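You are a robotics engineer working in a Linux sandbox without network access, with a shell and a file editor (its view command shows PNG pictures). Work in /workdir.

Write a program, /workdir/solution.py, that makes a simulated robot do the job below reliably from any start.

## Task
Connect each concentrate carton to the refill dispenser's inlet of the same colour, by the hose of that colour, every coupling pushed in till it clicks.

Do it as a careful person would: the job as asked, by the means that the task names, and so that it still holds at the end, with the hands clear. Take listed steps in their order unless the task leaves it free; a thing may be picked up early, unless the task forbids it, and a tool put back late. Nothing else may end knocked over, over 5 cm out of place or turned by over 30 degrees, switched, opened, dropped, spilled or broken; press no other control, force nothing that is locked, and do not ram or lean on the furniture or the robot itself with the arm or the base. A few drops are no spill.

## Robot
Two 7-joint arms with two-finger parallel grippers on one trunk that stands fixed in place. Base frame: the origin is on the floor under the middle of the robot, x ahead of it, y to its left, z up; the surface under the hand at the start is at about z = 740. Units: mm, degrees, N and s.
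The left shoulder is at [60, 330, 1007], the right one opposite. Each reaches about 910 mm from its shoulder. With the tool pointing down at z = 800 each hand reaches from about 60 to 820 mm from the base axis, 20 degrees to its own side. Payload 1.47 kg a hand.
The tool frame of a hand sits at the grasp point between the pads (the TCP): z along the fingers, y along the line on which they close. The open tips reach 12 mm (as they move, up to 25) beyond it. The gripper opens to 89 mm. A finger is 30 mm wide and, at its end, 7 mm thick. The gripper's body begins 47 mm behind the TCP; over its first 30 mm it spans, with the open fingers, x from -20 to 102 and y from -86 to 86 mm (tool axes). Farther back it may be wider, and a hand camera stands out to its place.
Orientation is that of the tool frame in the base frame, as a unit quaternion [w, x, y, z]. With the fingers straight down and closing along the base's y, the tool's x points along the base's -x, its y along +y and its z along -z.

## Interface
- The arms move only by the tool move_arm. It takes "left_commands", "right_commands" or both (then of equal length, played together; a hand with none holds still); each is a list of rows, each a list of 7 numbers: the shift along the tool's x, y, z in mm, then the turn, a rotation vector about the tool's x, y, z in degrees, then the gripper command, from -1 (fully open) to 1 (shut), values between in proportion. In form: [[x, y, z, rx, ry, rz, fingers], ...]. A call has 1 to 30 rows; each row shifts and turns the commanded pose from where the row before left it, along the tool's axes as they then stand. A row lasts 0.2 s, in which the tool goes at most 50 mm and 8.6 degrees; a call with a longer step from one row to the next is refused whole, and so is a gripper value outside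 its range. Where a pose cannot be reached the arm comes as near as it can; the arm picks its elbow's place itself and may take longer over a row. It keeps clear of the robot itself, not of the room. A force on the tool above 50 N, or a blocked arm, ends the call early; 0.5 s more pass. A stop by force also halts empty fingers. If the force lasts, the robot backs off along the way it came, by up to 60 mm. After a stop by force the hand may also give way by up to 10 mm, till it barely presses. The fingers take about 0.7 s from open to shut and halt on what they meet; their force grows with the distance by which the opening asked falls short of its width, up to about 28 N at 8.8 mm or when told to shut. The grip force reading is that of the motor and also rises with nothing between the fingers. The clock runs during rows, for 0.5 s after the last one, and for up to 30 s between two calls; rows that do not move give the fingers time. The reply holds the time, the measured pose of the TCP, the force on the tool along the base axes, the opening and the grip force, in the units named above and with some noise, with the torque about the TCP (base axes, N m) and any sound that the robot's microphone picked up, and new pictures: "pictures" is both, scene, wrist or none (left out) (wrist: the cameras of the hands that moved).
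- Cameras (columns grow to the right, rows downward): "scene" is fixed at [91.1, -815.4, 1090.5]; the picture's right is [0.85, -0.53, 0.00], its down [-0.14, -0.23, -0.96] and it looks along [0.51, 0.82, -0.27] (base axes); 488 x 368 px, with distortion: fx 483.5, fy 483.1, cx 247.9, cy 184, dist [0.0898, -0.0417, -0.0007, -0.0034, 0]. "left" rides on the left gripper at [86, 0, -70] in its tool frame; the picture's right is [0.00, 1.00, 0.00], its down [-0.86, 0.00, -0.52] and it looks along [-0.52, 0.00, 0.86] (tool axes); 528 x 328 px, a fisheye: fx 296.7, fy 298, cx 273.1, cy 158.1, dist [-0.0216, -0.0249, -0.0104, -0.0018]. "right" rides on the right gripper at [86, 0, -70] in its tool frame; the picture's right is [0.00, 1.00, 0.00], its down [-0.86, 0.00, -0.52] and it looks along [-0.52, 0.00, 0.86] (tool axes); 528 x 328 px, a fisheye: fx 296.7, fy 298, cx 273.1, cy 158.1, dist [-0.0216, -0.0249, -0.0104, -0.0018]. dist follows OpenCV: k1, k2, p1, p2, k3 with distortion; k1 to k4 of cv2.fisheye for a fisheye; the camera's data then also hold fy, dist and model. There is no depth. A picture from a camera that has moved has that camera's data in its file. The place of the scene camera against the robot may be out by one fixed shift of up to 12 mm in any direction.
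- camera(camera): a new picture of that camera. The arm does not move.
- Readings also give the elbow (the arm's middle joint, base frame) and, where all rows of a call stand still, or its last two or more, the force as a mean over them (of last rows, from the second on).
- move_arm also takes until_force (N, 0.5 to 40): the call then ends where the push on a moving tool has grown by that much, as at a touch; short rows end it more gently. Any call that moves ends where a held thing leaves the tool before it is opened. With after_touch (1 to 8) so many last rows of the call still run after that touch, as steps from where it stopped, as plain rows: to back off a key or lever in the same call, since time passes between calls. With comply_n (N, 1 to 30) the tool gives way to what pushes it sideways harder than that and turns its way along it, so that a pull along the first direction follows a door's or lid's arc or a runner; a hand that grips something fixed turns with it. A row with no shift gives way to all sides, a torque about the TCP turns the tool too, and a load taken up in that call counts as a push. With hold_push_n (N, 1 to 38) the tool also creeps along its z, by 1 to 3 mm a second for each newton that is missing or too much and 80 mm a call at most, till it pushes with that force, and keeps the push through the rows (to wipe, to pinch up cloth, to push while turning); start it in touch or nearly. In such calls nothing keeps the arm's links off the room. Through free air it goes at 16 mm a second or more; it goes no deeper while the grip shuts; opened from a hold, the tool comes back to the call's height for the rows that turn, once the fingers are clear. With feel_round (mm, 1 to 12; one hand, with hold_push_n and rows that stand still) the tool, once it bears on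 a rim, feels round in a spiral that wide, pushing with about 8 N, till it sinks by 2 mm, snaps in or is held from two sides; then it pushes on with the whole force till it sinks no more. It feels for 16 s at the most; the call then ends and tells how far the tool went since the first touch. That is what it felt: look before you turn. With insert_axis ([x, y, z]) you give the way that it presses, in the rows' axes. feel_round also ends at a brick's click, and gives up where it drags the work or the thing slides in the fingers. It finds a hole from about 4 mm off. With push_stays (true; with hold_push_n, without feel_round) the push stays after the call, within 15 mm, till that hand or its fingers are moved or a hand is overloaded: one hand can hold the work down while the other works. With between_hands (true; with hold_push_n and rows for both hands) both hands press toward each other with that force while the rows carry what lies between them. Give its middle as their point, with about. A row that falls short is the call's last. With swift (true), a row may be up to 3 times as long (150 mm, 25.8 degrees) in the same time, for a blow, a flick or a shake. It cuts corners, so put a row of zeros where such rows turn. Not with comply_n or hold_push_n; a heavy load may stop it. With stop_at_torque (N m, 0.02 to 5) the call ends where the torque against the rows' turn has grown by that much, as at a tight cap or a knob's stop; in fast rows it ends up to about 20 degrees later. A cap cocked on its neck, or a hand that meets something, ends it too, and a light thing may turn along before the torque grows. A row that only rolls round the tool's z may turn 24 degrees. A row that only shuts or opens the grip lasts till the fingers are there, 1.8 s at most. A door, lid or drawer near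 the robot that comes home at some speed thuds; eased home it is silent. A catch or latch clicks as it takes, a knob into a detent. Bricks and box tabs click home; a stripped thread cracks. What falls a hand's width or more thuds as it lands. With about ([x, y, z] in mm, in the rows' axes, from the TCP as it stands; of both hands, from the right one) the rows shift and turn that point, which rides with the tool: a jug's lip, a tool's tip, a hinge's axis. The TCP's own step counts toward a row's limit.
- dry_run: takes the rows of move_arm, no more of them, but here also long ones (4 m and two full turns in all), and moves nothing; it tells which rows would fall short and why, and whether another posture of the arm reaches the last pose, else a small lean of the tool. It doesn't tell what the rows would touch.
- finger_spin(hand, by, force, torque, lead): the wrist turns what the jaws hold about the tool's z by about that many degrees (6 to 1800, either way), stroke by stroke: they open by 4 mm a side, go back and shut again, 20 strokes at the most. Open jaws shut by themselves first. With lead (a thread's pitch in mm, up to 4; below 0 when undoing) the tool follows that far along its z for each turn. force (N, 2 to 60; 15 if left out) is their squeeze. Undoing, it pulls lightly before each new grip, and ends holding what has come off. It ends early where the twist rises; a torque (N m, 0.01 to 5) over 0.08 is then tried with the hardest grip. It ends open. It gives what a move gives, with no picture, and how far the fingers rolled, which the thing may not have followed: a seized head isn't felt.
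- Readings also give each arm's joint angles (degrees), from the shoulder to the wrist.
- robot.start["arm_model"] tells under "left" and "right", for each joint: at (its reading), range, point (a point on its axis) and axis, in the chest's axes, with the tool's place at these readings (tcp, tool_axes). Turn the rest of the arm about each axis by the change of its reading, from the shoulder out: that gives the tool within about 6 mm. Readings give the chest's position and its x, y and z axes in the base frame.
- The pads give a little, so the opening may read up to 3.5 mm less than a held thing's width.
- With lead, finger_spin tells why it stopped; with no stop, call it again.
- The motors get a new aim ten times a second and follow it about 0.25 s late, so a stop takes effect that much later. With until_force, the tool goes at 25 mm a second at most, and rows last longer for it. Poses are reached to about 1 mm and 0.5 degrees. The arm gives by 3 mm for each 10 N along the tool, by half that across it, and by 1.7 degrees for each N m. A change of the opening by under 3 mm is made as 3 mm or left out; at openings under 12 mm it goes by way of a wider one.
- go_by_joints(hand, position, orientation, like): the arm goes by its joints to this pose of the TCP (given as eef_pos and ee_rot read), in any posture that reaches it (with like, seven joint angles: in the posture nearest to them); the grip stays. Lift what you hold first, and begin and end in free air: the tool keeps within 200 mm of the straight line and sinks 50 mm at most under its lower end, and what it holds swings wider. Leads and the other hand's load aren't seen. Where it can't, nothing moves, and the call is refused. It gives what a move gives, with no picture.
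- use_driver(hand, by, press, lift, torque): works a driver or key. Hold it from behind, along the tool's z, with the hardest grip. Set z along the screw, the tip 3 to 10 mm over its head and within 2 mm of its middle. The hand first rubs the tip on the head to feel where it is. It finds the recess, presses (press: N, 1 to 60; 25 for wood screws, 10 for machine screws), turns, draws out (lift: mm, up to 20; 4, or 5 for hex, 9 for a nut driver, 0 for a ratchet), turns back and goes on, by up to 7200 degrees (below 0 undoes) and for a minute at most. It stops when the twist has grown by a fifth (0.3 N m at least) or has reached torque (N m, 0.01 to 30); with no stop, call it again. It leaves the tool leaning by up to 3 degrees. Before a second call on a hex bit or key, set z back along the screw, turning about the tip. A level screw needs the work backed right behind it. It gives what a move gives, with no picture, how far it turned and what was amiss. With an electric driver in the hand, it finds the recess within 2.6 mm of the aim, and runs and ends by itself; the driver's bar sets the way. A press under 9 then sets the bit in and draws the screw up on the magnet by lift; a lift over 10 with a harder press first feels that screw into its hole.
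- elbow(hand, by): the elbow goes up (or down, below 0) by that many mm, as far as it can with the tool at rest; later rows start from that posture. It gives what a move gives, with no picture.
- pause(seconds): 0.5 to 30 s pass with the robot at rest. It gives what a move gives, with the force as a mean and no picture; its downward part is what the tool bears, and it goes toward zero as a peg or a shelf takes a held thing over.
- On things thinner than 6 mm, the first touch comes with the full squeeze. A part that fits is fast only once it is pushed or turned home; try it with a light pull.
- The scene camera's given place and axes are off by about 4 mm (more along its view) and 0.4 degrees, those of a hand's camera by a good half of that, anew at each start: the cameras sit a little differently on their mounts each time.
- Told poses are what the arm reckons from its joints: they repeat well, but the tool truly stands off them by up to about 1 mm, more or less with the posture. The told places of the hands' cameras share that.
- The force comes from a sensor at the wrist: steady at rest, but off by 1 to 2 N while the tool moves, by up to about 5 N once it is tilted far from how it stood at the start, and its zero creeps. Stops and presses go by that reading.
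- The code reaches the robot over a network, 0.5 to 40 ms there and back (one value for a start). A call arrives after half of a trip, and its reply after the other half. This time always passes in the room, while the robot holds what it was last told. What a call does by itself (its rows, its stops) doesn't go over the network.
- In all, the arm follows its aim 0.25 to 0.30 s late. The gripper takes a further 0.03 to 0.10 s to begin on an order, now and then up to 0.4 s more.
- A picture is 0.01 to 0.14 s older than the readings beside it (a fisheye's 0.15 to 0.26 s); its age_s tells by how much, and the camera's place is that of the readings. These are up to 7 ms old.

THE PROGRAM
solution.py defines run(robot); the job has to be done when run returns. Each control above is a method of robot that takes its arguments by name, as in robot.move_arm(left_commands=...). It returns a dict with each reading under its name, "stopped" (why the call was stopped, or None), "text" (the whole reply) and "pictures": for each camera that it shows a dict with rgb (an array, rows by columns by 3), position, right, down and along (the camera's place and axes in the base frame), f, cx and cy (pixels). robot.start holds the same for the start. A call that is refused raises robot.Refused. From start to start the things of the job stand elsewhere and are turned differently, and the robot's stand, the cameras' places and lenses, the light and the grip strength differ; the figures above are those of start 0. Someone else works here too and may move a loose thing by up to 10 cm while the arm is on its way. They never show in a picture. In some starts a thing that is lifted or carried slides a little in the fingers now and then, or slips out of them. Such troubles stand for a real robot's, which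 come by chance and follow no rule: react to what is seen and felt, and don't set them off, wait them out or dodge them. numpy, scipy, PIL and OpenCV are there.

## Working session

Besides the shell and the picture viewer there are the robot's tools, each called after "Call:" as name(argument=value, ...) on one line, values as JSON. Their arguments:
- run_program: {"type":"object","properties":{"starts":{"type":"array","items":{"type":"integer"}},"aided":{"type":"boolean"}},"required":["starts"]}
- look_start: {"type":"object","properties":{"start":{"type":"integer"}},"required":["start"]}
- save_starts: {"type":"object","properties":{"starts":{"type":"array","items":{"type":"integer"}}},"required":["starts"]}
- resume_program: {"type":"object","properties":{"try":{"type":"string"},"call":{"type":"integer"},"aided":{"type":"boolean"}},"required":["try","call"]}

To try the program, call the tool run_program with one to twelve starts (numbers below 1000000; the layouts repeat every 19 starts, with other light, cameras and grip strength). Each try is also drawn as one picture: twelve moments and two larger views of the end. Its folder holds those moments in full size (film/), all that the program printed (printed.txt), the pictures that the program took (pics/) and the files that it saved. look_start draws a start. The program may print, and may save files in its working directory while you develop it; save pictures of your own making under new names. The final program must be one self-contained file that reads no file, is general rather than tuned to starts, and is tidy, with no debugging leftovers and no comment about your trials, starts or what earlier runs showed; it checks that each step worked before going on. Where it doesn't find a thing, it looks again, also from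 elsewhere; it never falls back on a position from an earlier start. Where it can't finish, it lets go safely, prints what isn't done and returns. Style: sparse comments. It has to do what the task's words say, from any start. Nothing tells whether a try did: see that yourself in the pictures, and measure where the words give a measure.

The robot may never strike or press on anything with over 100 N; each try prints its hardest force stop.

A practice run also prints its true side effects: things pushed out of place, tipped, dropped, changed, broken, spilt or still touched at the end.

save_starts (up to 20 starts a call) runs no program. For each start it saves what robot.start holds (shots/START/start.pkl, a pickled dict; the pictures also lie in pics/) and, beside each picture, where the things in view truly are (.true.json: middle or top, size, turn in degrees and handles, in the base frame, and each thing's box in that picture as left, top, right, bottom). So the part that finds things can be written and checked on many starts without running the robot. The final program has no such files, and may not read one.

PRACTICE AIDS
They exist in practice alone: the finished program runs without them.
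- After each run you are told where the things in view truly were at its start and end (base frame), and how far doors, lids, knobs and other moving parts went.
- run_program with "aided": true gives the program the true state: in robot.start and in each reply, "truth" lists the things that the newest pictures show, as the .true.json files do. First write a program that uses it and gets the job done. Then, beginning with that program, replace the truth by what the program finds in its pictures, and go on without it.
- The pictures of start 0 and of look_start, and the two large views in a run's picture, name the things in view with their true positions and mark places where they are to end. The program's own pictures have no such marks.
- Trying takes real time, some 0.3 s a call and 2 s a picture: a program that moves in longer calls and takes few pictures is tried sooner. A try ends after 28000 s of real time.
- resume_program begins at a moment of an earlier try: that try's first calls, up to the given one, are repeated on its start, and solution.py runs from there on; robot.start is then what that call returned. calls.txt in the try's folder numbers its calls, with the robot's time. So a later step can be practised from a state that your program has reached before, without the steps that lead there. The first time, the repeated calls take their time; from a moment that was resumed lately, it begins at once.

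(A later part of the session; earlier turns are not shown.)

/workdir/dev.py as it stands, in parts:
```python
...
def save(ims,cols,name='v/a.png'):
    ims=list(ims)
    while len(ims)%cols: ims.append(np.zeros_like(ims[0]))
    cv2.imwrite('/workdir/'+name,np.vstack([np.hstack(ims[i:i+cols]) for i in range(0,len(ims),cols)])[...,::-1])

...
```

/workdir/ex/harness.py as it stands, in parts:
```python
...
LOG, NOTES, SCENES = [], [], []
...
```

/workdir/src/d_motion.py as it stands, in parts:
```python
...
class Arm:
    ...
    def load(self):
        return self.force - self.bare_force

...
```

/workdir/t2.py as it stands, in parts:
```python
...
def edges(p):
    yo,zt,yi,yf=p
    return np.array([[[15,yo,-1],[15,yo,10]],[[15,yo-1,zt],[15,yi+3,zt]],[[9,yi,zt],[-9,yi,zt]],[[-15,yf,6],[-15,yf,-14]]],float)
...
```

```bash
cd /workdir; for s in 76 78 79 81; do echo "== $s"; python3 br.py 020_start$s | grep -E "<[^c]|\{|tug|\?" | cut -c1-300; cat runs/020_start$s/printed.txt; done; echo == 77; head -1 runs/020_start77/notes.txt; python3 br.py 020_start77 | cut -c1-330
```

```text
== 76
#0 16 17 left pink [570 -24 748] -6 park [555 53 749 ] <touch@33 z788 F0,0,0>
#11 473 474 right blue [550 -12 749] -30 plug [638 -146 780] e0.1 0.0 0.0 0.0 <no click: push 8 touch 1 depth 2 [-13 -3 4]> <felt [8 0 1] None> snap 37 7.8 15.4
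#12 544 545 left pink [566 91 761 ] 30 plug [635 55 780] {coupling [566.5 91.8 760.8] ypr [30.7 -2. -6.1] 1.00} e0.6 5.0 0.0 0.0 {in hand [-0.4 0. -0.1] -8.25 -2.0} <touch@569 z807 F0,0,0> <probe back -0 [-0 -0 -0]> <no click: push 10 touch 0 depth 1 [-14 1 5]> <felt [7 -3 3] None> snap 27 4.9 14.2
#15 705 707 right purple [548 55 750] -38 plug [638 -65 780] e4.0 50.0 0.0 0.0 <touch@719 z792 F0,0,4> <FAILED pick>
#16 729 730 left purple [549 55 749] -38 plug [637 -64 779] e3.3 50.0 0.0 0.0 <touch@742 z791 F0,0,3> <FAILED pick>
#17 752 <pinch cost 4> tug 754 left purple [548 54 749] [476 108 766] [-64 -9 0 ] <pinch 5>
#18 772 773 right purple [476 34 749] -63 plug [637 -64 779] {coupling [477.2 35. 749.3] ypr [-64. 0.7 -2.3] 0.66} e2.8 35.0 0.0 0.0 snap 18 4.1 13.2
== 78
#0 16 17 left purple [484 177 751] 15 park [504 239 749 ] <touch@35 z775 F0,0,1>
#9 432 433 left purple [503 236 755] 5 park [504 376 749 ] {coupling [504. 236.7 754.4] ypr [4.6 2.3 14.3] 1.00} e1.4 -50.0 0.0 0.0 <touch@451 z772 F0,0,0>
== 79
#7 283 <pinch cost 2> tug 285 left pink [521 88 748] [478 114 766] [-62 18 0 ] <touch@288 z774 F0,0,1> <pinch 0>
#8 300 <pinch cost 2> tug 302 left pink [521 88 748] [461 124 766] [-62 18 0 ] <touch@305 z775 F0,0,0> <pinch 0>
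#13 538 539 right green [441 -266 750] -52 park [454 -150 749 ] <touch@554 z773 F0,0,1>
#14 564 565 right yellow [495 -194 749] -24 plug [539 -257 780] <touch@577 z773 F0,0,0> snap 31 3.8 15.1
#16 675 <pinch cost 3> tug 677 left pink [525 87 749] [450 137 769 ] [-26 30 0 ] <pinch 5>
== 81
#3 152 153 right yellow [441 -146 750] -2 plug [530 -260 780] e1.0 0.0 0.0 0.0 <touch@176 z773 F0,0,0> snap 20 4.1 13.2
#5 240 241 left blue [452 276 749] 3 plug [536 -47 780] <no click: push 13 touch 0 depth 0 [-14 2 3]> <felt [7 -0 3 ] None> snap 30 7.1 14.0
#6 313 <pinch cost 1> tug 314 left pink [518 104 750] [479 111 766] [-64 11 0 ] <pinch 5>
#7 331 <pinch cost 2> tug 333 left purple [527 132 748] [457 171 766] [-33 55 0 ] <pinch 5>
#8 351 353 right green [449 -111 751] 0 plug [536 -5 780] e1.2 -5.0 -5.0 0.0 <no click: push 11 touch -1 depth -0 [-15 -2 6 ]> <felt [6 0 2 ] None> snap 19 6.1 11.9
#11 497 498 right yellow [523 -110 750] 19 plug [536 -86 780] e0.6 -5.0 -5.0 0.0 <no click: push 11 touch -0 depth -0 [-14 -2 4]> <felt [6 -0 2] None> snap 26 6.0 12.2
#13 617 618 left purple [494 190 758] -29 plug [536 34 780] {coupling [494. 190.7 757. ] ypr [-29.2 2.2 3.9] 0.99} e2.2 10.0 0.0 0.0 {in hand [0.3 -0. -0.6] -2.5 1.0} <touch@650 z803 F0,0,0> <probe back 0 [-0 0 0 ]> snap 30 4.8 14.5
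== 77
sockets [('pi', [548.0, 76.0], 1.0), ('pi', [548.0, 154.0], 1.0), ('pu', [545.0, 334.0], 1.0), ('pu', [548.0, 34.0], 1.0), ('bl', [548.0, -44.0], 0.99), ('bl', [548.0, 244.0], 0.98), ('gr', [548.0, -167.0], 1.0), ('gr', [548.0, -5.0], 0.99), ('ye', [536.0, -257.0], 0.98), ('ye', [548.0, -86.0], 0.93)]

#0 16 17 left pink [471 16 750] 25 plug [536 76 780] snap 31 5.1 15.2
#1 76 77 right yellow [468 -95 751] -7 park [453 -317 749] {coupling [468.3 -95.2 752. ] ypr [-6.6 8.1 -0.1] 0.94} <touch@94 z773 F0,0,1>
#2 104 105 right green [390 -252 748] -38 park [453 -301 749 ]
#3 130 <pinch cost 2> tug 131 right yellow [501 -256 747] [470 -231 766] [-64 10 0 ] <touch@134 z774 F0,0,0> <pinch 1>
#4 146 <pinch cost 3> tug 147 right yellow [502 -256 748 ] [455 -219 766] [-64 8 0 ] <pinch 5>
#5 165 166 right green [492 -203 749] -14 plug [536 -5 780] snap 25 4.1 14.1
#6 222 223 left blue [419 323 750] 51 park [453 287 749 ]
#7 248 249 left blue [390 373 751 ] 28 park [453 363 749 ]
#8 274 275 left blue [457 284 750] 7 park [453 182 749]
#9 300 301 left purple [501 219 749] -12 park [453 287 749 ] <touch@317 z771 F0,0,0>
#10 327 328 left blue [453 359 750] 24 plug [536 244 780] snap 27 3.5 14.5
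#11 385 387 right yellow [490 48 751] 25 plug [536 -86 780] e1.3 0.0 0.0 0.0 {in hand [-0.5 -0. 0.7] 3.25 -7.0} <touch@414 z795 F0,0,0> <probe back -2 [-0 -0 -0]> snap 39 4.1 18.6
#12 462 463 right green [460 -282 748] -53 plug [536 -167 780] snap 27 3.5 14.7
#13 521 522 right yellow [449 -226 747] -50 plug [524 -257 780] {socket yellow [536. -257. 780.] (([537. , -258.7, 779.6]), (-14.4), 1.0)} <touch@529 z818 F0,0,0> {socket yellow [547.8 -258.7 779.6] (([544.7, -258.9, 780. ]), (-15.1), 1.0)} {coupling [449.3 -224.4 751.6] ypr [-50. 8.4 -0.7] 0.96} {in hand [-0.2 -0. 0.3] -1.75 3.
#14 696 <pinch cost 1> tug 697 right yellow [526 -229 748] [492 -207 766] [-62 19 0 ] <pinch 5>
#15 715 716 right yellow [525 -202 749] -23 plug [533 -255 780 ] {socket yellow [544.7 -258.9 780. ] (([544.6, -265.5, 780.3]), (-14.2), 1.0)} einf 0.0 0.0 0.0 <FAILED pick>
#16 735 736 right yellow [526 -203 747] -23 plug [532 -262 780] {socket yellow [544.6 -265.5 780.3] (([545. , -266. , 779.7]), (-12.8), 1.0)} einf 0.0 0.0 0.0 <FAILED pick>
#17 755 756 left purple [461 291 750] 4 plug [533 334 780] {socket purple [545. 334. 780.] (([546.1, 336.8, 780.1]), (3.0), 1.0)} snap 23 4.2 17.1
#18 809 810 right yellow [526 -203 746] -23 plug [533 -263 779] {socket yellow [545. -266. 779.7] (([544.7, -265.9, 779.9]), (-13.5), 1.0)} e1.5 -5.0 -5.0 0.0 <touch@821 z803 F0,0,0> <FAILED pick>
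#19 831 832 left blue [501 163 750] -17 plug [536 -44 780] e5.4 25.0 0.0 0.0 <touch@844 z778 F0,0,0> <FAILED pick>
#20 853 <pinch cost 5> tug 854 left purple [479 147 751] [434 168 766] [-64 -5 0 ] <touch@857 z771 F0,0,1> <pinch 4>
#21 871 872 right purple [415 136 750] -38 plug [536 34 780] snap 16 4.2 13.2
#22 926 927 right blue [505 162 749] -20 plug [538 -45 780] <reach@932 z903 F0,0,0> einf 0.0 0.0 0.0 <FAILED pick> <reach@933 z921 F0,0,0>
#23 942 943 left blue [505 162 749] -20 plug [537 -45 779] e0.1 0.0 0.0 0.0 snap 24 3.8 13.2
#24 1001 1002 left pink [488 120 750] 28 plug [536 154 780] snap 26 4.1 15.1
#25 1057 1058 right yellow [526 -202 747 ] -23 plug [533 -263 779] {socket yellow [544.7 -265.9 779.9] (([545. , -266.2, 779.8]), (-13.4), 1.0)} e1.7 -5.0 -5.0 0.0 <touch@1069 z802 F-1,0,1> <FAILED pick>
#26 1079 <pinch cost 4> tug 1080 right yellow [526 -202 747] [480 -182 766] [-64 -7 0 ] <touch@1083 z784 F0,0,0> <pinch 0>
#27 1095 1096 right yellow [526 -201 746] -24 plug [533 -263 779] {socket yellow [545. -266.2 779.8] (([544.8, -266. , 779.8]), (-12.8), 1.0)} e1.9 -5.0 -5.0 0.0 <touch@1107 z802 F0,0,0> <FAILED pick>
#28 1117 <pinch cost 5> tug 1118 right yellow [525 -201 747] [479 -181 767] [-64 -7 0 ] <pinch 5>
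#29 1136 1137 right yellow [467 -218 749] -33 plug [533 -263 779] {socket yellow [544.8 -266. 779.8] (([545.1, -266. , 779.5]), (-13.6), 1.0)} <no click: push 11 touch -0 depth -0 [-13 1 5]> <felt [2 -4 -1] None> <no click: push 8 touch 2 depth 2 [-13 1 5]> <felt [3 -0 -7] None> <no click: push 12 touch 3 depth 3 [-15 3 6 ]> <FA
#30 1211 1212 right yellow [457 -247 747] -42 park [454 -310 749 ] <touch@1230 z772 F0,1,0>
#31 1240 1241 right yellow [500 -243 748] -31 plug [533 -263 779] {socket yellow [545.1 -266. 779.5] None} {socket yellow [541.1 -294. 780. ] (([547.2, -291.7, 779.3]), (-5.7), 1.0)} <no click: push 12 touch -0 depth -0 [-13 1 2]> <felt [2 -2 -6] None> <no click: push 12 touch 2 depth 2 [-16 2 7]> <felt [2 1 6] None> <no click: 
#32 1324 1325 right yellow [484 -264 747] -38 plug [535 -290 779] {socket yellow [547.2 -291.7 779.3] (([549.8, -305.8, 779.7]), (-0.4), 1.0)} snap 24 3.3 14.1
#33 1380 <cpu 188 calls 1380>
```

```bash
cd /workdir && grep -h -B3 -A3 "in hand" runs/019*/notes.txt runs/020*/notes.txt >/dev/null; python3 - <<'E'
import re,glob,numpy as np
for f in sorted(glob.glob('runs/019*/notes.txt')+glob.glob('runs/020*/notes.txt')):
    L=[re.sub(r'\s+',' ',l) for l in open(f)]
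    out=[]
    for i,l in enumerate(L):
        if l.startswith('--'): head=l.split()[1:3]
        if 'in hand' in l:
            m=[float(x) for x in re.findall(r'-?\d+\.\d*',l)]
            r,p=m[-2:];d=r+27*np.sin(np.radians(p))
            nxt=' '.join(L[i+1:i+6]).split('survey')[0]
            felt=re.search(r'felt \[([^\]]*)\]',nxt)
            out.append('%s%s:%.1f,%d=%.1f%s'%(head[1][0],head[0],r,p,d,' FELT['+felt.group(1)+']' if felt else ''))
    print(f[5:16],' | '.join(out))
E
sed -n '/^-- 522/,/^survey/p;/^-- 1137/,/^survey/p;/^-- 1212/,/^survey/p;/^-- 1241/,/^survey/p' runs/020_start77/notes.txt | cut -c1-200 | grep -v survey
```

```text
019_start14 r48:-0.8,-2=-1.7 | l104:0.8,2=1.7 | r157:0.2,-1=-0.2 | r210:-0.5,-1=-1.0 | r263:0.5,-1=0.0 | r315:0.2,-1=-0.2 | l389:-0.5,-2=-1.4 | l473:1.0,-3=-0.4 | l529:0.0,0=0.0 | l732:-0.2,0=-0.2
019_start16 r45:0.0,1=0.5 | r103:0.0,1=0.5 | r215:0.2,2=1.2 | r272:-0.2,1=0.2 | r327:1.8,-5=-0.6 | l441:0.0,0=0.0 | l504:0.0,0=0.0 | r689:2.0,3=3.4 | r753:-0.5,2=0.4 | l808:0.8,0=0.8
019_start18 l17:0.0,1=0.5 | r100:-1.5,-2=-2.4 | l184:-0.2,1=0.2 | l239:0.0,1=0.5 | l397:-0.2,2=0.7 | r452:-0.2,0=-0.2 | r531:0.2,2=1.2 | r585:-0.5,1=-0.0 | l642:-0.2,1=0.2 | l697:-0.2,0=-0.2
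019_start4/ r17:0.8,3=2.2 | l150:0.8,-3=-0.7 | r205:1.0,0=1.0 | l257:-0.5,5=1.9 | r334:0.0,-3=-1.4 FELT[ 5.1 -0.4 3.6] | l406:0.0,4=1.9 | l460:0.8,-1=0.3 | r523:-2.2,3=-0.8 | r629:-0.5,2=0.4 | r1060:-4.2,-2=-5.2
020_start76 r71:1.0,0=1.0 | r177:-0.2,0=-0.2 | l233:0.0,2=0.9 | r318:0.2,-1=-0.2 | r370:0.2,0=0.2 | r424:0.0,2=0.9 | r474:0.8,-4=-1.1 FELT[8. 0.6 1.8] | l545:-8.2,-2=-9.2 FELT[ 7.1 -3.9 3.6] | l650:0.2,1=0.7 | r773:0.5,0=0.5
020_start77 l17:-1.0,0=-1.0 | r166:-0.8,-1=-1.2 | l328:0.0,2=0.9 | r387:3.2,-7=-0.0 | r463:0.5,2=1.4 | r522:-1.8,3=-0.3 | l756:0.2,-1=-0.2 | r872:-0.2,3=1.2 | l943:0.0,6=2.8 | l1002:-0.2,2=0.7 | r1137:-1.5,0=-1.5 FELT[ 2.2 -4.3 -1.8] | r1241:-1.5,1=-1.0 FELT[ 2.7 -2.7 -6.1] | r1325:-0.2,1=0.2
020_start78 l72:1.0,1=1.5 | l125:0.5,1=1.0 | r186:-0.2,1=0.2 | r269:0.0,1=0.5 | r328:-0.2,1=0.2 | r381:-0.2,1=0.2 | l463:0.5,-2=-0.4 | l520:0.5,-2=-0.4 | l580:0.2,2=1.2 | l635:-0.2,-1=-0.7
020_start79 r44:0.5,1=1.0 | l181:0.0,0=0.0 | l233:0.2,-1=-0.2 | l318:0.2,0=0.2 | r372:0.2,0=0.2 | l427:0.0,-1=-0.5 | r484:0.5,0=0.5 | r565:0.2,2=1.2 | r623:0.2,1=0.7 | l696:0.0,-1=-0.5
020_start81 l44:-0.2,0=-0.2 | l98:0.5,0=0.5 | r153:-0.2,0=-0.2 | l241:-1.2,0=-1.2 FELT[ 7.5 -0.7 3. ] | r353:0.0,0=0.0 FELT[6.3 0.2 2. ] | r447:-0.5,0=-0.5 | r498:0.0,-2=-0.9 FELT[ 6.5 -0.1 2.5] | l564:-0.5,1=-0.0 | l618:-2.5,1=-2.0 | l691:-0.2,0=-0.2
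-- 522 right yellow [ 449.3 -226.7  747.9] -50 plug [ 524. -257.  780.]
   socket yellow [ 536. -257.  780.] (([ 537. , -258.7,  779.6]), (-14.4), 1.0)
   stop 529 ('right', ([ 528.8, -247.8,  818.3]), ([-0.9,  0.2,  0.8])) stopped in row 15 (right hand): the force on the tool changed by as mu
   socket yellow [ 547.8 -258.7  779.6] (([ 544.7, -258.9,  780. ]), (-15.1), 1.0)
   coupling [ 449.3 -224.4  751.6] ypr [-50.    8.4  -0.7] 0.96
   entry 0.0 0.0 0.0 0.0
   carried [-0.5  0.3 -0.3]
   in hand [-0.2 -0.   0.3] -1.75 3.0
   no click: push 37 touch 3.5 depth 19.8 [-37.5   2.8   2.8]
   regrip 18.9
   no click: push 36 touch 3.0 depth 19.2 [-36.1   5.8   3.6]
   regrip 18.0
   no click: push 36 touch 2.1 depth 19.0 [-36.    4.5   2.8]
   regrip 0.0
-- 1137 right yellow [ 467.8 -218.6  749.1] -33 plug [ 533.1 -263.3  779.8]
   socket yellow [ 544.8 -266.   779.8] (([ 545.1, -266. ,  779.5]), (-13.6), 1.0)
   coupling [ 467.4 -217.5  751.2] ypr [-33.6   5.8  -4.3] 0.95
   entry 0.0 0.0 0.0 0.0
   carried [-0.5  0.7 -0.4]
   in hand [-0.5  0.   0.3] -1.5 0.0
   no click: push 11 touch -0.1 depth -0.3 [-13.8   1.5   5.9]
   felt [ 2.2 -4.3 -1.8] None
   no click: push 8 touch 2.9 depth 2.9 [-13.8   1.6   5.3]
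   felt [ 3.6 -0.  -7.1] None
   no click: push 12 touch 3.2 depth 3.1 [-15.7   3.5   6. ]
FAILED plug
   stop 1201 ('right', ([ 440.7, -240.2,  771.8]), ([-0.1,  0.5,  0.1])) stopped in row 11 (right hand): the force on the tool changed by as mu
-- 1212 right yellow [ 457.3 -247.4  747.8] -42 park [ 454.2 -310.7  749. ]
   coupling [ 457.7 -245.5  751.2] ypr [-42.5   6.7  -4.4] 0.95
   entry 0.0 0.0 0.0 0.0
   carried [-0.1  0.8 -0.4]
   stop 1230 ('right', ([ 441.9, -310.6,  772.6]), ([-0.5,  1. ,  0.8])) stopped in row 11 (right hand): the force on the tool changed by as mu
-- 1241 right yellow [ 500.  -243.6  748.2] -31 plug [ 533.5 -263.2  779.5]
   socket yellow [ 545.1 -266.   779.5] None
   socket yellow [ 541.1 -294.   780. ] (([ 547.2, -291.7,  779.3]), (-5.7), 1.0)
   coupling [ 499.7 -242.1  751.2] ypr [-31.4   6.6  -3.5] 0.96
   entry 0.0 0.0 0.0 0.0
   carried [-0.2  0.8 -0.3]
   in hand [-0.3  0.  -0.5] -1.5 1.0
   no click: push 12 touch -0.4 depth -0.2 [-13.2   1.    2.7]
   felt [ 2.7 -2.7 -6.1] None
   no click: push 12 touch 2.7 depth 2.4 [-16.5   2.6   7.2]
   felt [2.8 1.6 6.1] None
   no click: push 12 touch 2.2 depth 2.4 [-15.2   0.5   6.7]
FAILED plug
   stop 1314 ('right', ([ 440.5, -281.6,  771.4]), ([-0.4,  0.6, -0.1])) stopped in row 11 (right hand): the force on the tool changed by as mu
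```

```bash
cd /workdir && cat > t28.py <<'E'
import re,glob,pickle,numpy as np,sys
from scipy.spatial.transform import Rotation as R
rows=[]
for f in sorted(sum((glob.glob(f'runs/{p}*/notes.txt') for p in sys.argv[1:]),[])):
    L=[re.sub(r'\s+',' ',l) for l in open(f)]
    for i,l in enumerate(L):
        if l.startswith('--'): head=l.split()[1:4]
        if l.startswith(' coupling'): cz=[float(x) for x in re.findall(r'-?\d+\.\d*',l)]
        if 'in hand' in l and i+1<len(L) and 'push' in L[i+1] and 'touch' in L[i+1]:
            m=[float(x) for x in re.findall(r'-?\d+\.\d*',l)]
            r,p=m[-2:]
            if f[5:8]<'019': p-=2
            t=re.search(r'push (\d+) touch (-?[\d.]+) depth (-?[\d.]+)',L[i+1])
            if not t: continue
            d=r+27*np.sin(np.radians(p))
            if f[5:8]>='019' and abs(d)>2: continue
            rows.append((r,p,d,float(t[1]),float(t[2]),float(t[3]),head[1]=='left',cz[2]-749,cz[4],m[2]))
A=np.array(rows);print(len(A))
def tab(k,edges,name):
    print(name)
    for a,b in zip(edges,edges[1:]):
        m=(A[:,k]>=a)&(A[:,k]<b)
        if m.any(): print('  %.1f..%.1f n=%d touch %.1f miss %.2f push %.1f'%(a,b,m.sum(),A[m,4].mean(),(A[m,5]<5).mean(),A[m&(A[:,5]>5),3].mean() if (m&(A[:,5]>5)).any() else 0))
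tab(2,[-9,-2,-1.2,-.6,0,.6,1.2,5],'d');tab(0,[-9,-1.1,-.6,-.1,.1,.6,5],'rise');tab(1,[-20,-2.5,-1.5,-.5,.5,1.5,10],'pitch');tab(7,[-5,-.5,.5,1.2,2,3,30],'cz');tab(6,[0,.5,2],'left')
E
python3 t28.py 016 018 019 020
```

```text
167
d
  -9.0..-2.0 n=5 touch 1.9 miss 0.60 push 24.0
  -2.0..-1.2 n=14 touch 3.4 miss 0.21 push 26.0
  -1.2..-0.6 n=22 touch 3.2 miss 0.14 push 26.2
  -0.6..0.0 n=31 touch 4.4 miss 0.00 push 22.8
  0.0..0.6 n=49 touch 3.8 miss 0.02 push 23.2
  0.6..1.2 n=27 touch 4.1 miss 0.00 push 23.7
  1.2..5.0 n=19 touch 3.5 miss 0.00 push 25.5
rise
  -9.0..-1.1 n=10 touch 3.0 miss 0.40 push 26.7
  -1.1..-0.6 n=14 touch 4.2 miss 0.07 push 25.0
  -0.6..-0.1 n=47 touch 4.4 miss 0.00 push 22.1
  -0.1..0.1 n=31 touch 3.2 miss 0.13 push 23.7
  0.1..0.6 n=37 touch 3.8 miss 0.00 push 24.5
  0.6..5.0 n=28 touch 3.3 miss 0.04 push 26.3
pitch
  -20.0..-2.5 n=15 touch 2.8 miss 0.27 push 28.1
  -2.5..-1.5 n=11 touch 3.6 miss 0.18 push 25.9
  -1.5..-0.5 n=20 touch 3.4 miss 0.00 push 23.4
  -0.5..0.5 n=52 touch 3.8 miss 0.06 push 24.3
  0.5..1.5 n=38 touch 4.0 miss 0.03 push 22.6
  1.5..10.0 n=31 touch 4.2 miss 0.00 push 23.9
cz
  -5.0..-0.5 n=17 touch 3.6 miss 0.00 push 23.0
  -0.5..0.5 n=68 touch 3.9 miss 0.01 push 23.5
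  0.5..1.2 n=47 touch 4.1 miss 0.00 push 24.2
  1.2..2.0 n=25 touch 3.9 miss 0.08 push 25.0
  2.0..3.0 n=9 touch 1.6 miss 0.67 push 32.0
  3.0..30.0 n=1 touch 0.8 miss 1.00 push 0.0
left
  0.0..0.5 n=90 touch 3.7 miss 0.08 push 23.7
  0.5..2.0 n=77 touch 3.9 miss 0.04 push 24.5
```

```bash
cd /workdir && cat > t29.py <<'E'
import re,glob,pickle,numpy as np,sys
rows=[]
for d in sorted(sum((glob.glob(f'runs/{p}*') for p in sys.argv[1:]),[])):
    try: LOG=pickle.load(open(d+'/log.pkl','rb'))
    except Exception: continue
    L=[re.sub(r'\s+',' ',l) for l in open(d+'/notes.txt')]
    for i,l in enumerate(L):
        if l.startswith('--'): head=l.split()[1:4]
        if l.startswith(' coupling') and head[0].isdigit():
            c=[float(x) for x in re.findall(r'-?\d+\.\d*',l)];k=int(head[0]);best=None
            for j in range(k,min(k+14,len(LOG))):
                if LOG[j][2].get('pictures'):
                    for t in LOG[j][2].get('truth') or []:
                        if 'coupling' in str(t.get('name')) and head[2] in t['name']:
                            m=np.array(t['middle'],float)
                            if np.linalg.norm(m-c[:3])<10: best=m
            if best is not None: rows.append((*(np.array(c[:3])-best),c[2]-749,best[2]-749,c[4],c[5],c[6],c[3]))
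    del LOG
A=np.array(rows);np.save('cache/cz.npy',A);print(len(A))
np.set_printoptions(precision=1,suppress=True,linewidth=150)
print(A[(A[:,3]>1.7)&(A[:,3]<7)][np.argsort(A[(A[:,3]>1.7)&(A[:,3]<7)][:,3])])
E
python3 - <<'E'
import pickle
L=pickle.load(open('/workdir/runs/019_start14/log.pkl','rb'))
t=[r['truth'] for n,k,r in L if r.get('truth')][20];print(str(t)[:500])
E
python3 t29.py 015 016 018 019
```

```text
[{'name': 'purple hose', 'centre': [442.0, 1.0, 749.0], 'corners': [[364.0, -47.0, 749.0], [430.0, -85.0, 749.0], [528.0, 67.0, 750.0], [497.0, 108.0, 749.0]], 'top_z': 750.0}, {'name': 'purple hose coupling', 'centre': [512.0, 125.0, 749.0], 'size': [18.0, 18.0, 49.0], 'yaw': -43.0, 'tilt': 89, 'foot_top_z': [740.0, 758.0]}, {'name': 'purple hose coupling', 'centre': [540.0, 86.0, 749.0], 'size': [18.0, 18.0, 49.0], 'yaw': -32.0, 'tilt': 87, 'foot_top_z': [739.0, 760.0]}, {'name': 'blue hose', Traceback (most recent call last):
  File "/workdir/t29.py", line 15, in <module>
    m=np.array(t['middle'],float)
               ~^^^^^^^^^^
KeyError: 'middle'
```

```bash
cd /workdir && sed -i "s/t\['middle'\]/t['centre']/; s/best=m$/best=m;tt=t/; s/c\[6\],c\[3\]))/c[6],c[3],90-tt.get('tilt',90),tt['foot_top_z'][1]-758 if 'foot_top_z' in tt else 99))/" t29.py && python3 t29.py 015 016 018 019
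```

```text
327
[[ -2.8   2.3   1.7   1.7   0.    4.5  -5.2   0.9 -40.8   0.    0. ]
 [ -2.2   2.5   1.7   1.7   0.    6.4  -6.6   0.9 -40.5   0.    0. ]
 [ -3.5  -0.2   1.7   1.7   0.    3.4  -0.    1.   -4.1   0.    0. ]
 [ -3.    0.1  -0.3   1.7   2.   -7.4   4.    1.   32.1   9.    6. ]
 [ -2.4   1.3   0.7   1.7   1.   -1.7  -1.    1.  -30.1   4.    2. ]
 [ -2.5  -0.7   1.7   1.7   0.    2.4   4.1   1.   24.3   0.    0. ]
 [ -2.6  -1.4   1.8   1.8   0.    2.3  -0.    1.   21.7   0.    0. ]
 [ -1.9  -2.4   1.8   1.8   0.    2.4   2.7   1.   39.4   0.    0. ]
 [ -4.7   1.2   1.8   1.8   0.    2.3   4.5   1.   -5.2   0.    0. ]
 [ -2.9   2.5   1.8   1.8   0.    5.9  -1.3   0.9 -40.4   0.    0. ]
 [ -1.6  -2.9   0.9   1.9   1.   -7.4   0.3   1.   51.9   8.    5. ]
 [ -2.3  -0.5  -0.1   1.9   2.   -6.4   1.2   0.9  31.5   9.    5. ]
 [ -2.6  -1.8   0.    2.    2.   -8.4   0.4   1.   55.   10.    6. ]
 [ -0.4  -1.8   0.    2.    2.    7.9   0.7   1.   40.6  -8.    6. ]
 [ -3.3   1.8   0.1   2.1   2.   -6.7  -0.4   1.  -47.9   9.    5. ]
 [ -1.8   1.4   2.1   2.1   0.    4.6  -4.4   1.  -26.2   0.    1. ]
 [ -3.8   0.    1.1   2.1   1.   -1.1  -0.    1.    2.6   5.    3. ]
 [ -1.1   2.3   2.1   2.1   0.    4.3  -1.    1.  -45.7   0.    0. ]
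 [ -2.7   2.4   2.2   2.2   0.    6.2  -6.1   0.9 -40.4   0.    0. ]
 [ -1.4  -1.5   1.3   2.3   1.   -0.4   4.9   0.7  35.1   4.    2. ]
 [ -2.9   0.8   1.3   2.3   1.   -2.5   0.8   1.   -0.5   5.    3. ]
 [ -3.1   0.7   2.4   2.4   0.    1.5  -4.3   0.9  -8.    2.    2. ]
 [ -2.    1.8   2.5   2.5   0.   -2.7   1.2   0.6 -57.3  -1.    1. ]
 [ -4.1   0.1   1.5   2.5   1.    0.9  -0.5   1.   -0.    3.    2. ]
 [ -3.9   0.2   2.6   2.6   0.    5.7  -0.3   1.    3.    0.    0. ]
 [ -2.7   2.9   2.7   2.7   0.    6.9   3.5   0.9 -39.9   0.    0. ]
 [ -4.2   0.5   2.7   2.7   0.    7.3  -0.    1.   -6.2   0.    0. ]
 [ -2.   -1.9  -0.2   2.8   3.  -12.5   0.8   0.9  35.8  15.    9. ]
 [ -3.4   3.1   0.9   2.9   2.   -2.    5.8   1.  -55.6   5.    4. ]
 [ -1.3  -0.8  -0.1   2.9   3.  -13.4  -3.7   0.9 -29.1  14.    9. ]
 [ -3.8   1.5   1.    3.    2.   -5.2   4.7   1.  -40.3   9.    6. ]
 [ -4.1   0.    3.    3.    0.    5.9  -5.3   0.9  -2.4   1.    1. ]
 [  1.1   3.4  -2.    3.    5.    5.3   1.8   0.9 -87.7 -12.   11. ]
 [ -3.    0.6   1.1   3.1   2.   -7.9   1.2   1.  -16.1  10.    6. ]
 [ -2.1  -2.8   3.1   3.1   0.    2.9  -0.6   0.9  30.1   3.    2. ]
 [ -3.2  -0.6   2.4   3.4   1.   -1.5  -0.3   1.    0.4   7.    4. ]
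 [ -3.1  -0.6   0.8   3.8   3.  -17.6   4.5   1.   11.5  17.   10. ]
 [ -1.9  -2.2   1.3   4.3   3.  -11.7  -5.6   1.   51.8  13.   10. ]
 [ -0.7  -1.8  -0.1   4.9   5.  -15.1 -13.4   1.   30.7  14.   13. ]
 [ -1.1   1.3   0.6   5.6   5.   -7.9   6.6   1.  -66.4  10.   10. ]
 [ -0.8  -2.5   0.7   5.7   5.  -12.5 -14.9   1.   35.4  12.   12. ]]
```

```bash
cd /workdir && python3 - <<'E'
import numpy as np,cv2
A=np.load('cache/cz.npy');A=A[(A[:,3]<7)&(A[:,7]>.6)]
rise,tr,p,roll,t=A[:,3],A[:,4],A[:,5],A[:,6],A[:,9]
im=np.full((520,900,3),255,np.uint8)
for r in range(-2,8): cv2.line(im,(0,460-r*60-40),(900,460-r*60-40),(220,220,220),1);cv2.putText(im,str(r),(2,460-r*60-42),0,.4,(0,0,0))
for q in range(-18,10,2): cv2.line(im,(560+q*30,0),(560+q*30,520),(220,220,220),1);cv2.putText(im,str(q),(562+q*30,12),0,.4,(0,0,0))
for a,b,c in zip(rise,p,t): cv2.putText(im,'%d'%c,(int(556+b*30),int(424-a*60)),0,.38,(0,0,200) if abs(c)>2.5 else (0,120,0),1)
cv2.imwrite('v/s.png',im)
m=t>=0
X=np.c_[rise,p,np.ones(len(p))];m2=t>=3
c=np.linalg.lstsq(X[m2],t[m2],rcond=None)[0];print(c,np.std(X[m2]@c-t[m2]),m2.sum())
for name,est in (('old',np.where(abs(p)>7,-p,0)),('a',np.where(1.0*rise-.75*p>1.2,1.0*rise-.75*p+1.0,np.where(p>7.5,-p,0))),('b',np.where(rise-p>1.5,.8*(rise-p)+1.5,np.where(p>7.5,-p,0)))):
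    e=est-t;print(name,e.std().round(2),(abs(e)>3.5).sum(),(abs(e)>5.5).sum())
E
```

```text
[ 0.45549588 -0.70392654  2.60451663] 0.9771990708908104 39
old 1.68 19 8
a 0.96 3 1
b 0.98 3 1
```

View /workdir/v/s.png

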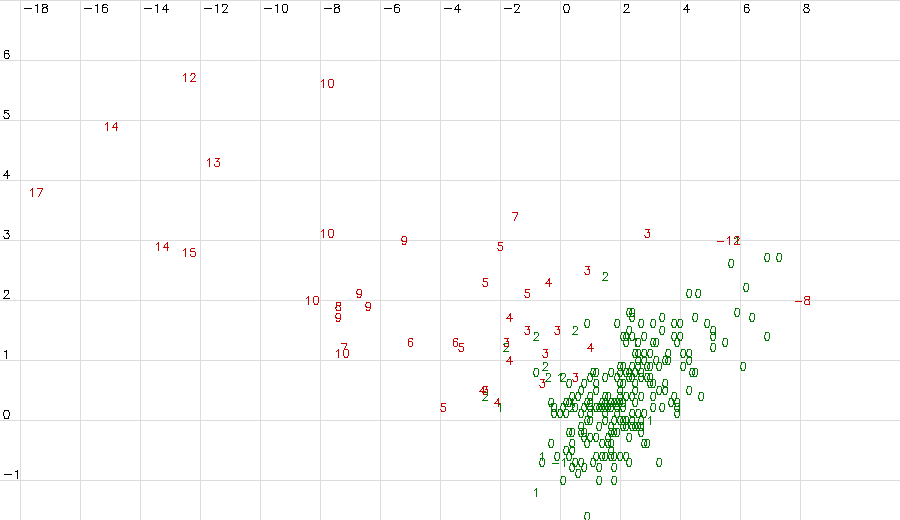

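```bash
cd /workdir && cat > t30.py <<'E'
from t23 import *
import re
tiles=[]
for a in sys.argv[1:]:
    run,i=a.split(':');i=int(i);s,sc=load(run,i);Z=3.5
    L=open(f'runs/{run}/notes.txt').read().split('\nsurvey')[i+1]
    l=[x for x in L.split('\n') if x.startswith('-- tug')][0];m=np.array([float(x) for x in re.findall(r'-?\d+\.\d*',l)]);c,p,pull=m[:3],m[3:6],m[6:9]
    im=cv2.resize(s['im'],None,fx=Z,fy=Z,interpolation=cv2.INTER_CUBIC);x0,y0=s['corner']
    px=lambda p:(int(round(((y0-p[1])/1.6+.5)*Z)),int(round(((x0-p[0])/1.6+.5)*Z)))
    e=min(sc.ends,key=lambda e:np.linalg.norm(e.centre-c))
    for o in sc.ends:
        for q in o.leg: cv2.circle(im,px(q),1,(255,255,255) if o is e else (0,0,0),-1)
    cv2.circle(im,px(p),5,(255,0,0),1);cv2.arrowedLine(im,px(p),px(p+pull),(255,0,0),1)
    k=np.argmin(np.linalg.norm(e.leg[:,:2]-p[:2],axis=1));print(a,k,(e.leg[:20,2]-740).round().astype(int),re.findall(r'pinch \d\S*',L))
    u,v=px(p);im=np.pad(im,((200,200),(200,200),(0,0)));tiles.append(im[v+20:v+340,u+40:u+360])
while len(tiles)%4: tiles.append(tiles[0]*0)
cv2.imwrite('v/s.png',np.vstack([np.hstack(tiles[k:k+4]) for k in range(0,len(tiles),4)])[...,::-1])
E
python3 t30.py 020_start79:7 020_start79:8 020_start79:16 020_start77:3 020_start77:4 020_start77:26 020_start77:28 019_start14:12; python3 - <<'E'
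import json,glob
for f in glob.glob('/workdir/shots/1/*.true.json')+glob.glob('/workdir/shots/1/pics/*.true.json'):
    d=json.load(open(f))
    for t in (d if isinstance(d,list) else d.get('things',[])):
        if 'carton' in t['name'] or 'rail' in t['name']: print(str(t)[:260])
E
```

```text
020_start79:7 7 [8 8 8 8 8 8 4 4 4 4 4 4 4 4 4 4 4 6 6 6] ['pinch 0.0']
020_start79:8 9 [9 9 8 8 8 8 4 4 4 4 4 4 4 4 4 4 6 6 6 6] ['pinch 0.0']
020_start79:16 11 [10 10  9  9  8  8  8  8  8  8  8  8  8  8  8 10 10 10 12  6] ['pinch 5.2']
020_start77:3 6 [6 7 8 9 9 5 5 3 3 3 3 3 3 3 3 3 3 3 3 3] ['pinch 1.2']
020_start77:4 8 [7 7 8 9 9 5 5 3 3 3 3 3 3 3 3 3 3 3 3 3] ['pinch 5.1']
020_start77:26 7 [6 7 7 8 8 6 6 4 4 4 4 3 3 3 3 3 3 3 3 3] ['pinch 0.0']
020_start77:28 7 [6 6 7 8 9 9 7 7 5 3 3 3 3 3 3 3 3 3 3 3] ['pinch 5.7']
019_start14:12 11 [10 10 10 10 10 10 10 14 14 10 10  4  4  4  4  4  4  4  4  4] ['pinch 0.0']
{'name': 'whitener carton', 'centre': [633.0, -165.0, 790.0], 'size': [80.0, 165.0, 100.0], 'yaw': -90.0, 'tilt': 0, 'foot_top_z': [740.0, 840.0], 'box': [323, 160, 429, 252]}
{'name': 'whitener carton', 'centre': [633.0, -165.0, 790.0], 'size': [80.0, 165.0, 100.0], 'yaw': -90.0, 'tilt': 0, 'foot_top_z': [740.0, 840.0], 'box': [260, 138, 322, 256]}
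{'name': 'whitener carton', 'centre': [633.0, -165.0, 790.0], 'size': [80.0, 165.0, 100.0], 'yaw': -90.0, 'tilt': 0, 'foot_top_z': [740.0, 840.0], 'box': [29, 134, 90, 234]}
```

View /workdir/v/s.png

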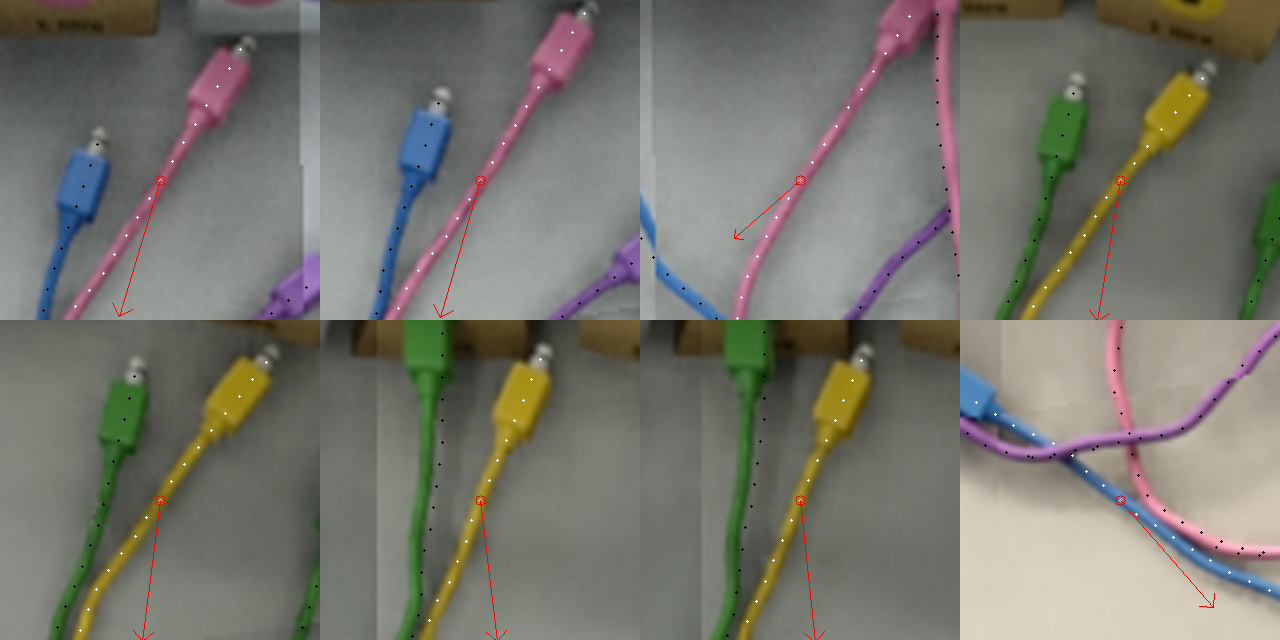

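```bash
cd /workdir && python3 - <<'E'
import pickle,numpy as np,cv2
np.set_printoptions(precision=1,suppress=True,linewidth=200)
for run,a,b,h in (('020_start79',285,291,'left'),('020_start79',302,307,'left'),('020_start77',131,136,'right'),('020_start77',1080,1085,'right')):
    L=pickle.load(open(f'runs/{run}/log.pkl','rb'));print(run)
    for i in range(a,b):
        n,kw,r=L[i]
        print(i,n,len(kw.get(h+'_commands',[])),kw.get('until_force'),np.array(r[h+'_eef_pos']),np.array(r[h+'_ft_force']),np.array(r[h+'_wrist_torque'])*100,r[h+'_width'],np.array(r[h+'_joint angles']).round(),str(r['stopped'])[:160])
E
```

```text
020_start79
285 move_arm 13 None [478.1 114.4 837.8] [-0.6  0.8  0.4] [-12.  -9.   2.] 17.5 [-88. -27. 112. 125.  35.  50. 151.] None
286 move_arm 10 5.0 [478.8 115.3 792.7] [-0.6  0.7  0.5] [-12.  -8.   2.] 17.5 [-94. -32. 120. 126.  41.  45. 147.] None
287 move_arm 11 5.0 [479.  114.5 774.8] [0.1 0.5 1.6] [-10.  -7.   1.] 17.5 [-96. -35. 122. 126.  44.  43. 145.] stopped in row 10 (left hand): the force on the tool changed by as much as was asked; the commanded pose now lies on the row's line, as far along as the tool go
288 move_arm 3 None [478.6 114.6 774.7] [-0.4  0.7  0.3] [-12.  -5.   1.] 0.0 [-96. -35. 122. 126.  44.  43. 145.] None
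289 move_arm 3 None [478.7 114.5 774.8] [-0.2  0.6  0.8] [-14.  -5.   1.] 25.9 [-96. -34. 122. 126.  44.  43. 144.] None
290 move_arm 22 2.5 [478.5 114.5 880.1] [-0.5  0.7  0.4] [-11.  -8.   0.] 25.9 [-81. -24. 104. 123.  29.  54. 154.] None
020_start79
302 move_arm 13 None [463.3 124.4 838.2] [-0.5  0.4  0.2] [-7. -7.  1.] 17.5 [-84. -23. 109. 129.  31.  47. 153.] None
303 move_arm 10 5.0 [462.  125.8 792.8] [-0.6  0.5  0.2] [-7. -8.  1.] 17.5 [-92. -28. 118. 130.  39.  42. 147.] None
304 move_arm 11 5.0 [462.  125.2 775.5] [-0.6  0.8  0.8] [-11.  -7.   1.] 17.5 [-94. -31. 122. 130.  42.  41. 146.] stopped in row 9 (left hand): the force on the tool changed by as much as was asked; the commanded pose now lies on the row's line, as far along as the tool got
305 move_arm 3 None [462.  125.2 775.5] [-0.4  0.8  0.3] [-13.  -7.   1.] 0.0 [-94. -31. 122. 130.  42.  41. 146.] None
306 move_arm 3 None [461.2 124.6 775.3] [-0.5  0.7  0.3] [-13.  -7.   1.] 25.9 [-94. -31. 121. 130.  42.  41. 146.] None
020_start77
131 move_arm 11 None [ 470.5 -232.1  835.3] [ 0.2 -0.5  0.2] [10.  2.  0.] 18.0 [  56.    4.  -43.  137.    4.   40. -131.] None
132 move_arm 9 5.0 [ 471.3 -231.6  791.5] [ 0.1 -0.2  0.4] [5. 0. 1.] 18.0 [  53.   12.  -39.  138.   14.   33. -138.] None
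133 move_arm 11 5.0 [ 471.3 -231.   774.9] [-0.1 -0.2  0.8] [4. 0. 1.] 17.7 [  53.   16.  -38.  138.   19.   31. -141.] stopped in row 10 (right hand): the force on the tool changed by as much as was asked; the commanded pose now lies on the row's line, as far along as the tool g
134 move_arm 3 None [ 471.4 -230.9  774.9] [0.2 0.  0.1] [3. 2. 0.] 1.2 [  53.   16.  -38.  138.   19.   31. -141.] None
135 move_arm 3 None [ 471.4 -230.9  775.2] [0.1 0.  1.1] [6. 0. 1.] 26.1 [  53.   16.  -38.  138.   19.   31. -141.] None
020_start77
1080 move_arm 12 None [ 481.6 -182.6  836.7] [0.  0.2 0.2] [ 0.  1. -1.] 17.7 [  80.   14.  -61.  132.   18.   42. -151.] None
1081 move_arm 9 5.0 [ 479.9 -182.7  792.5] [-0.2  0.1  0.9] [ 3.  1. -1.] 17.7 [  72.   21.  -52.  132.   28.   38. -158.] None
1082 move_arm 11 5.0 [ 481.2 -183.4  784.6] [-0.6 -0.8  0.2] [-2. -2.  1.] 17.1 [  70.   22.  -50.  132.   29.   37. -159.] stopped in row 6 (right hand): the force on the tool changed by as much as was asked; the commanded pose now lies on the row's line, as far along as the tool go
1083 move_arm 3 None [ 480.4 -183.   784.6] [ 0.   0.1 -0.1] [ 2. -1.  0.] 0.0 [  70.   22.  -50.  132.   29.   37. -159.] None
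1084 move_arm 3 None [ 479.5 -183.2  784.3] [-2.  -1.3  0.1] [-4.  2.  3.] 25.5 [  70.   22.  -50.  132.   29.   37. -159.] None
```

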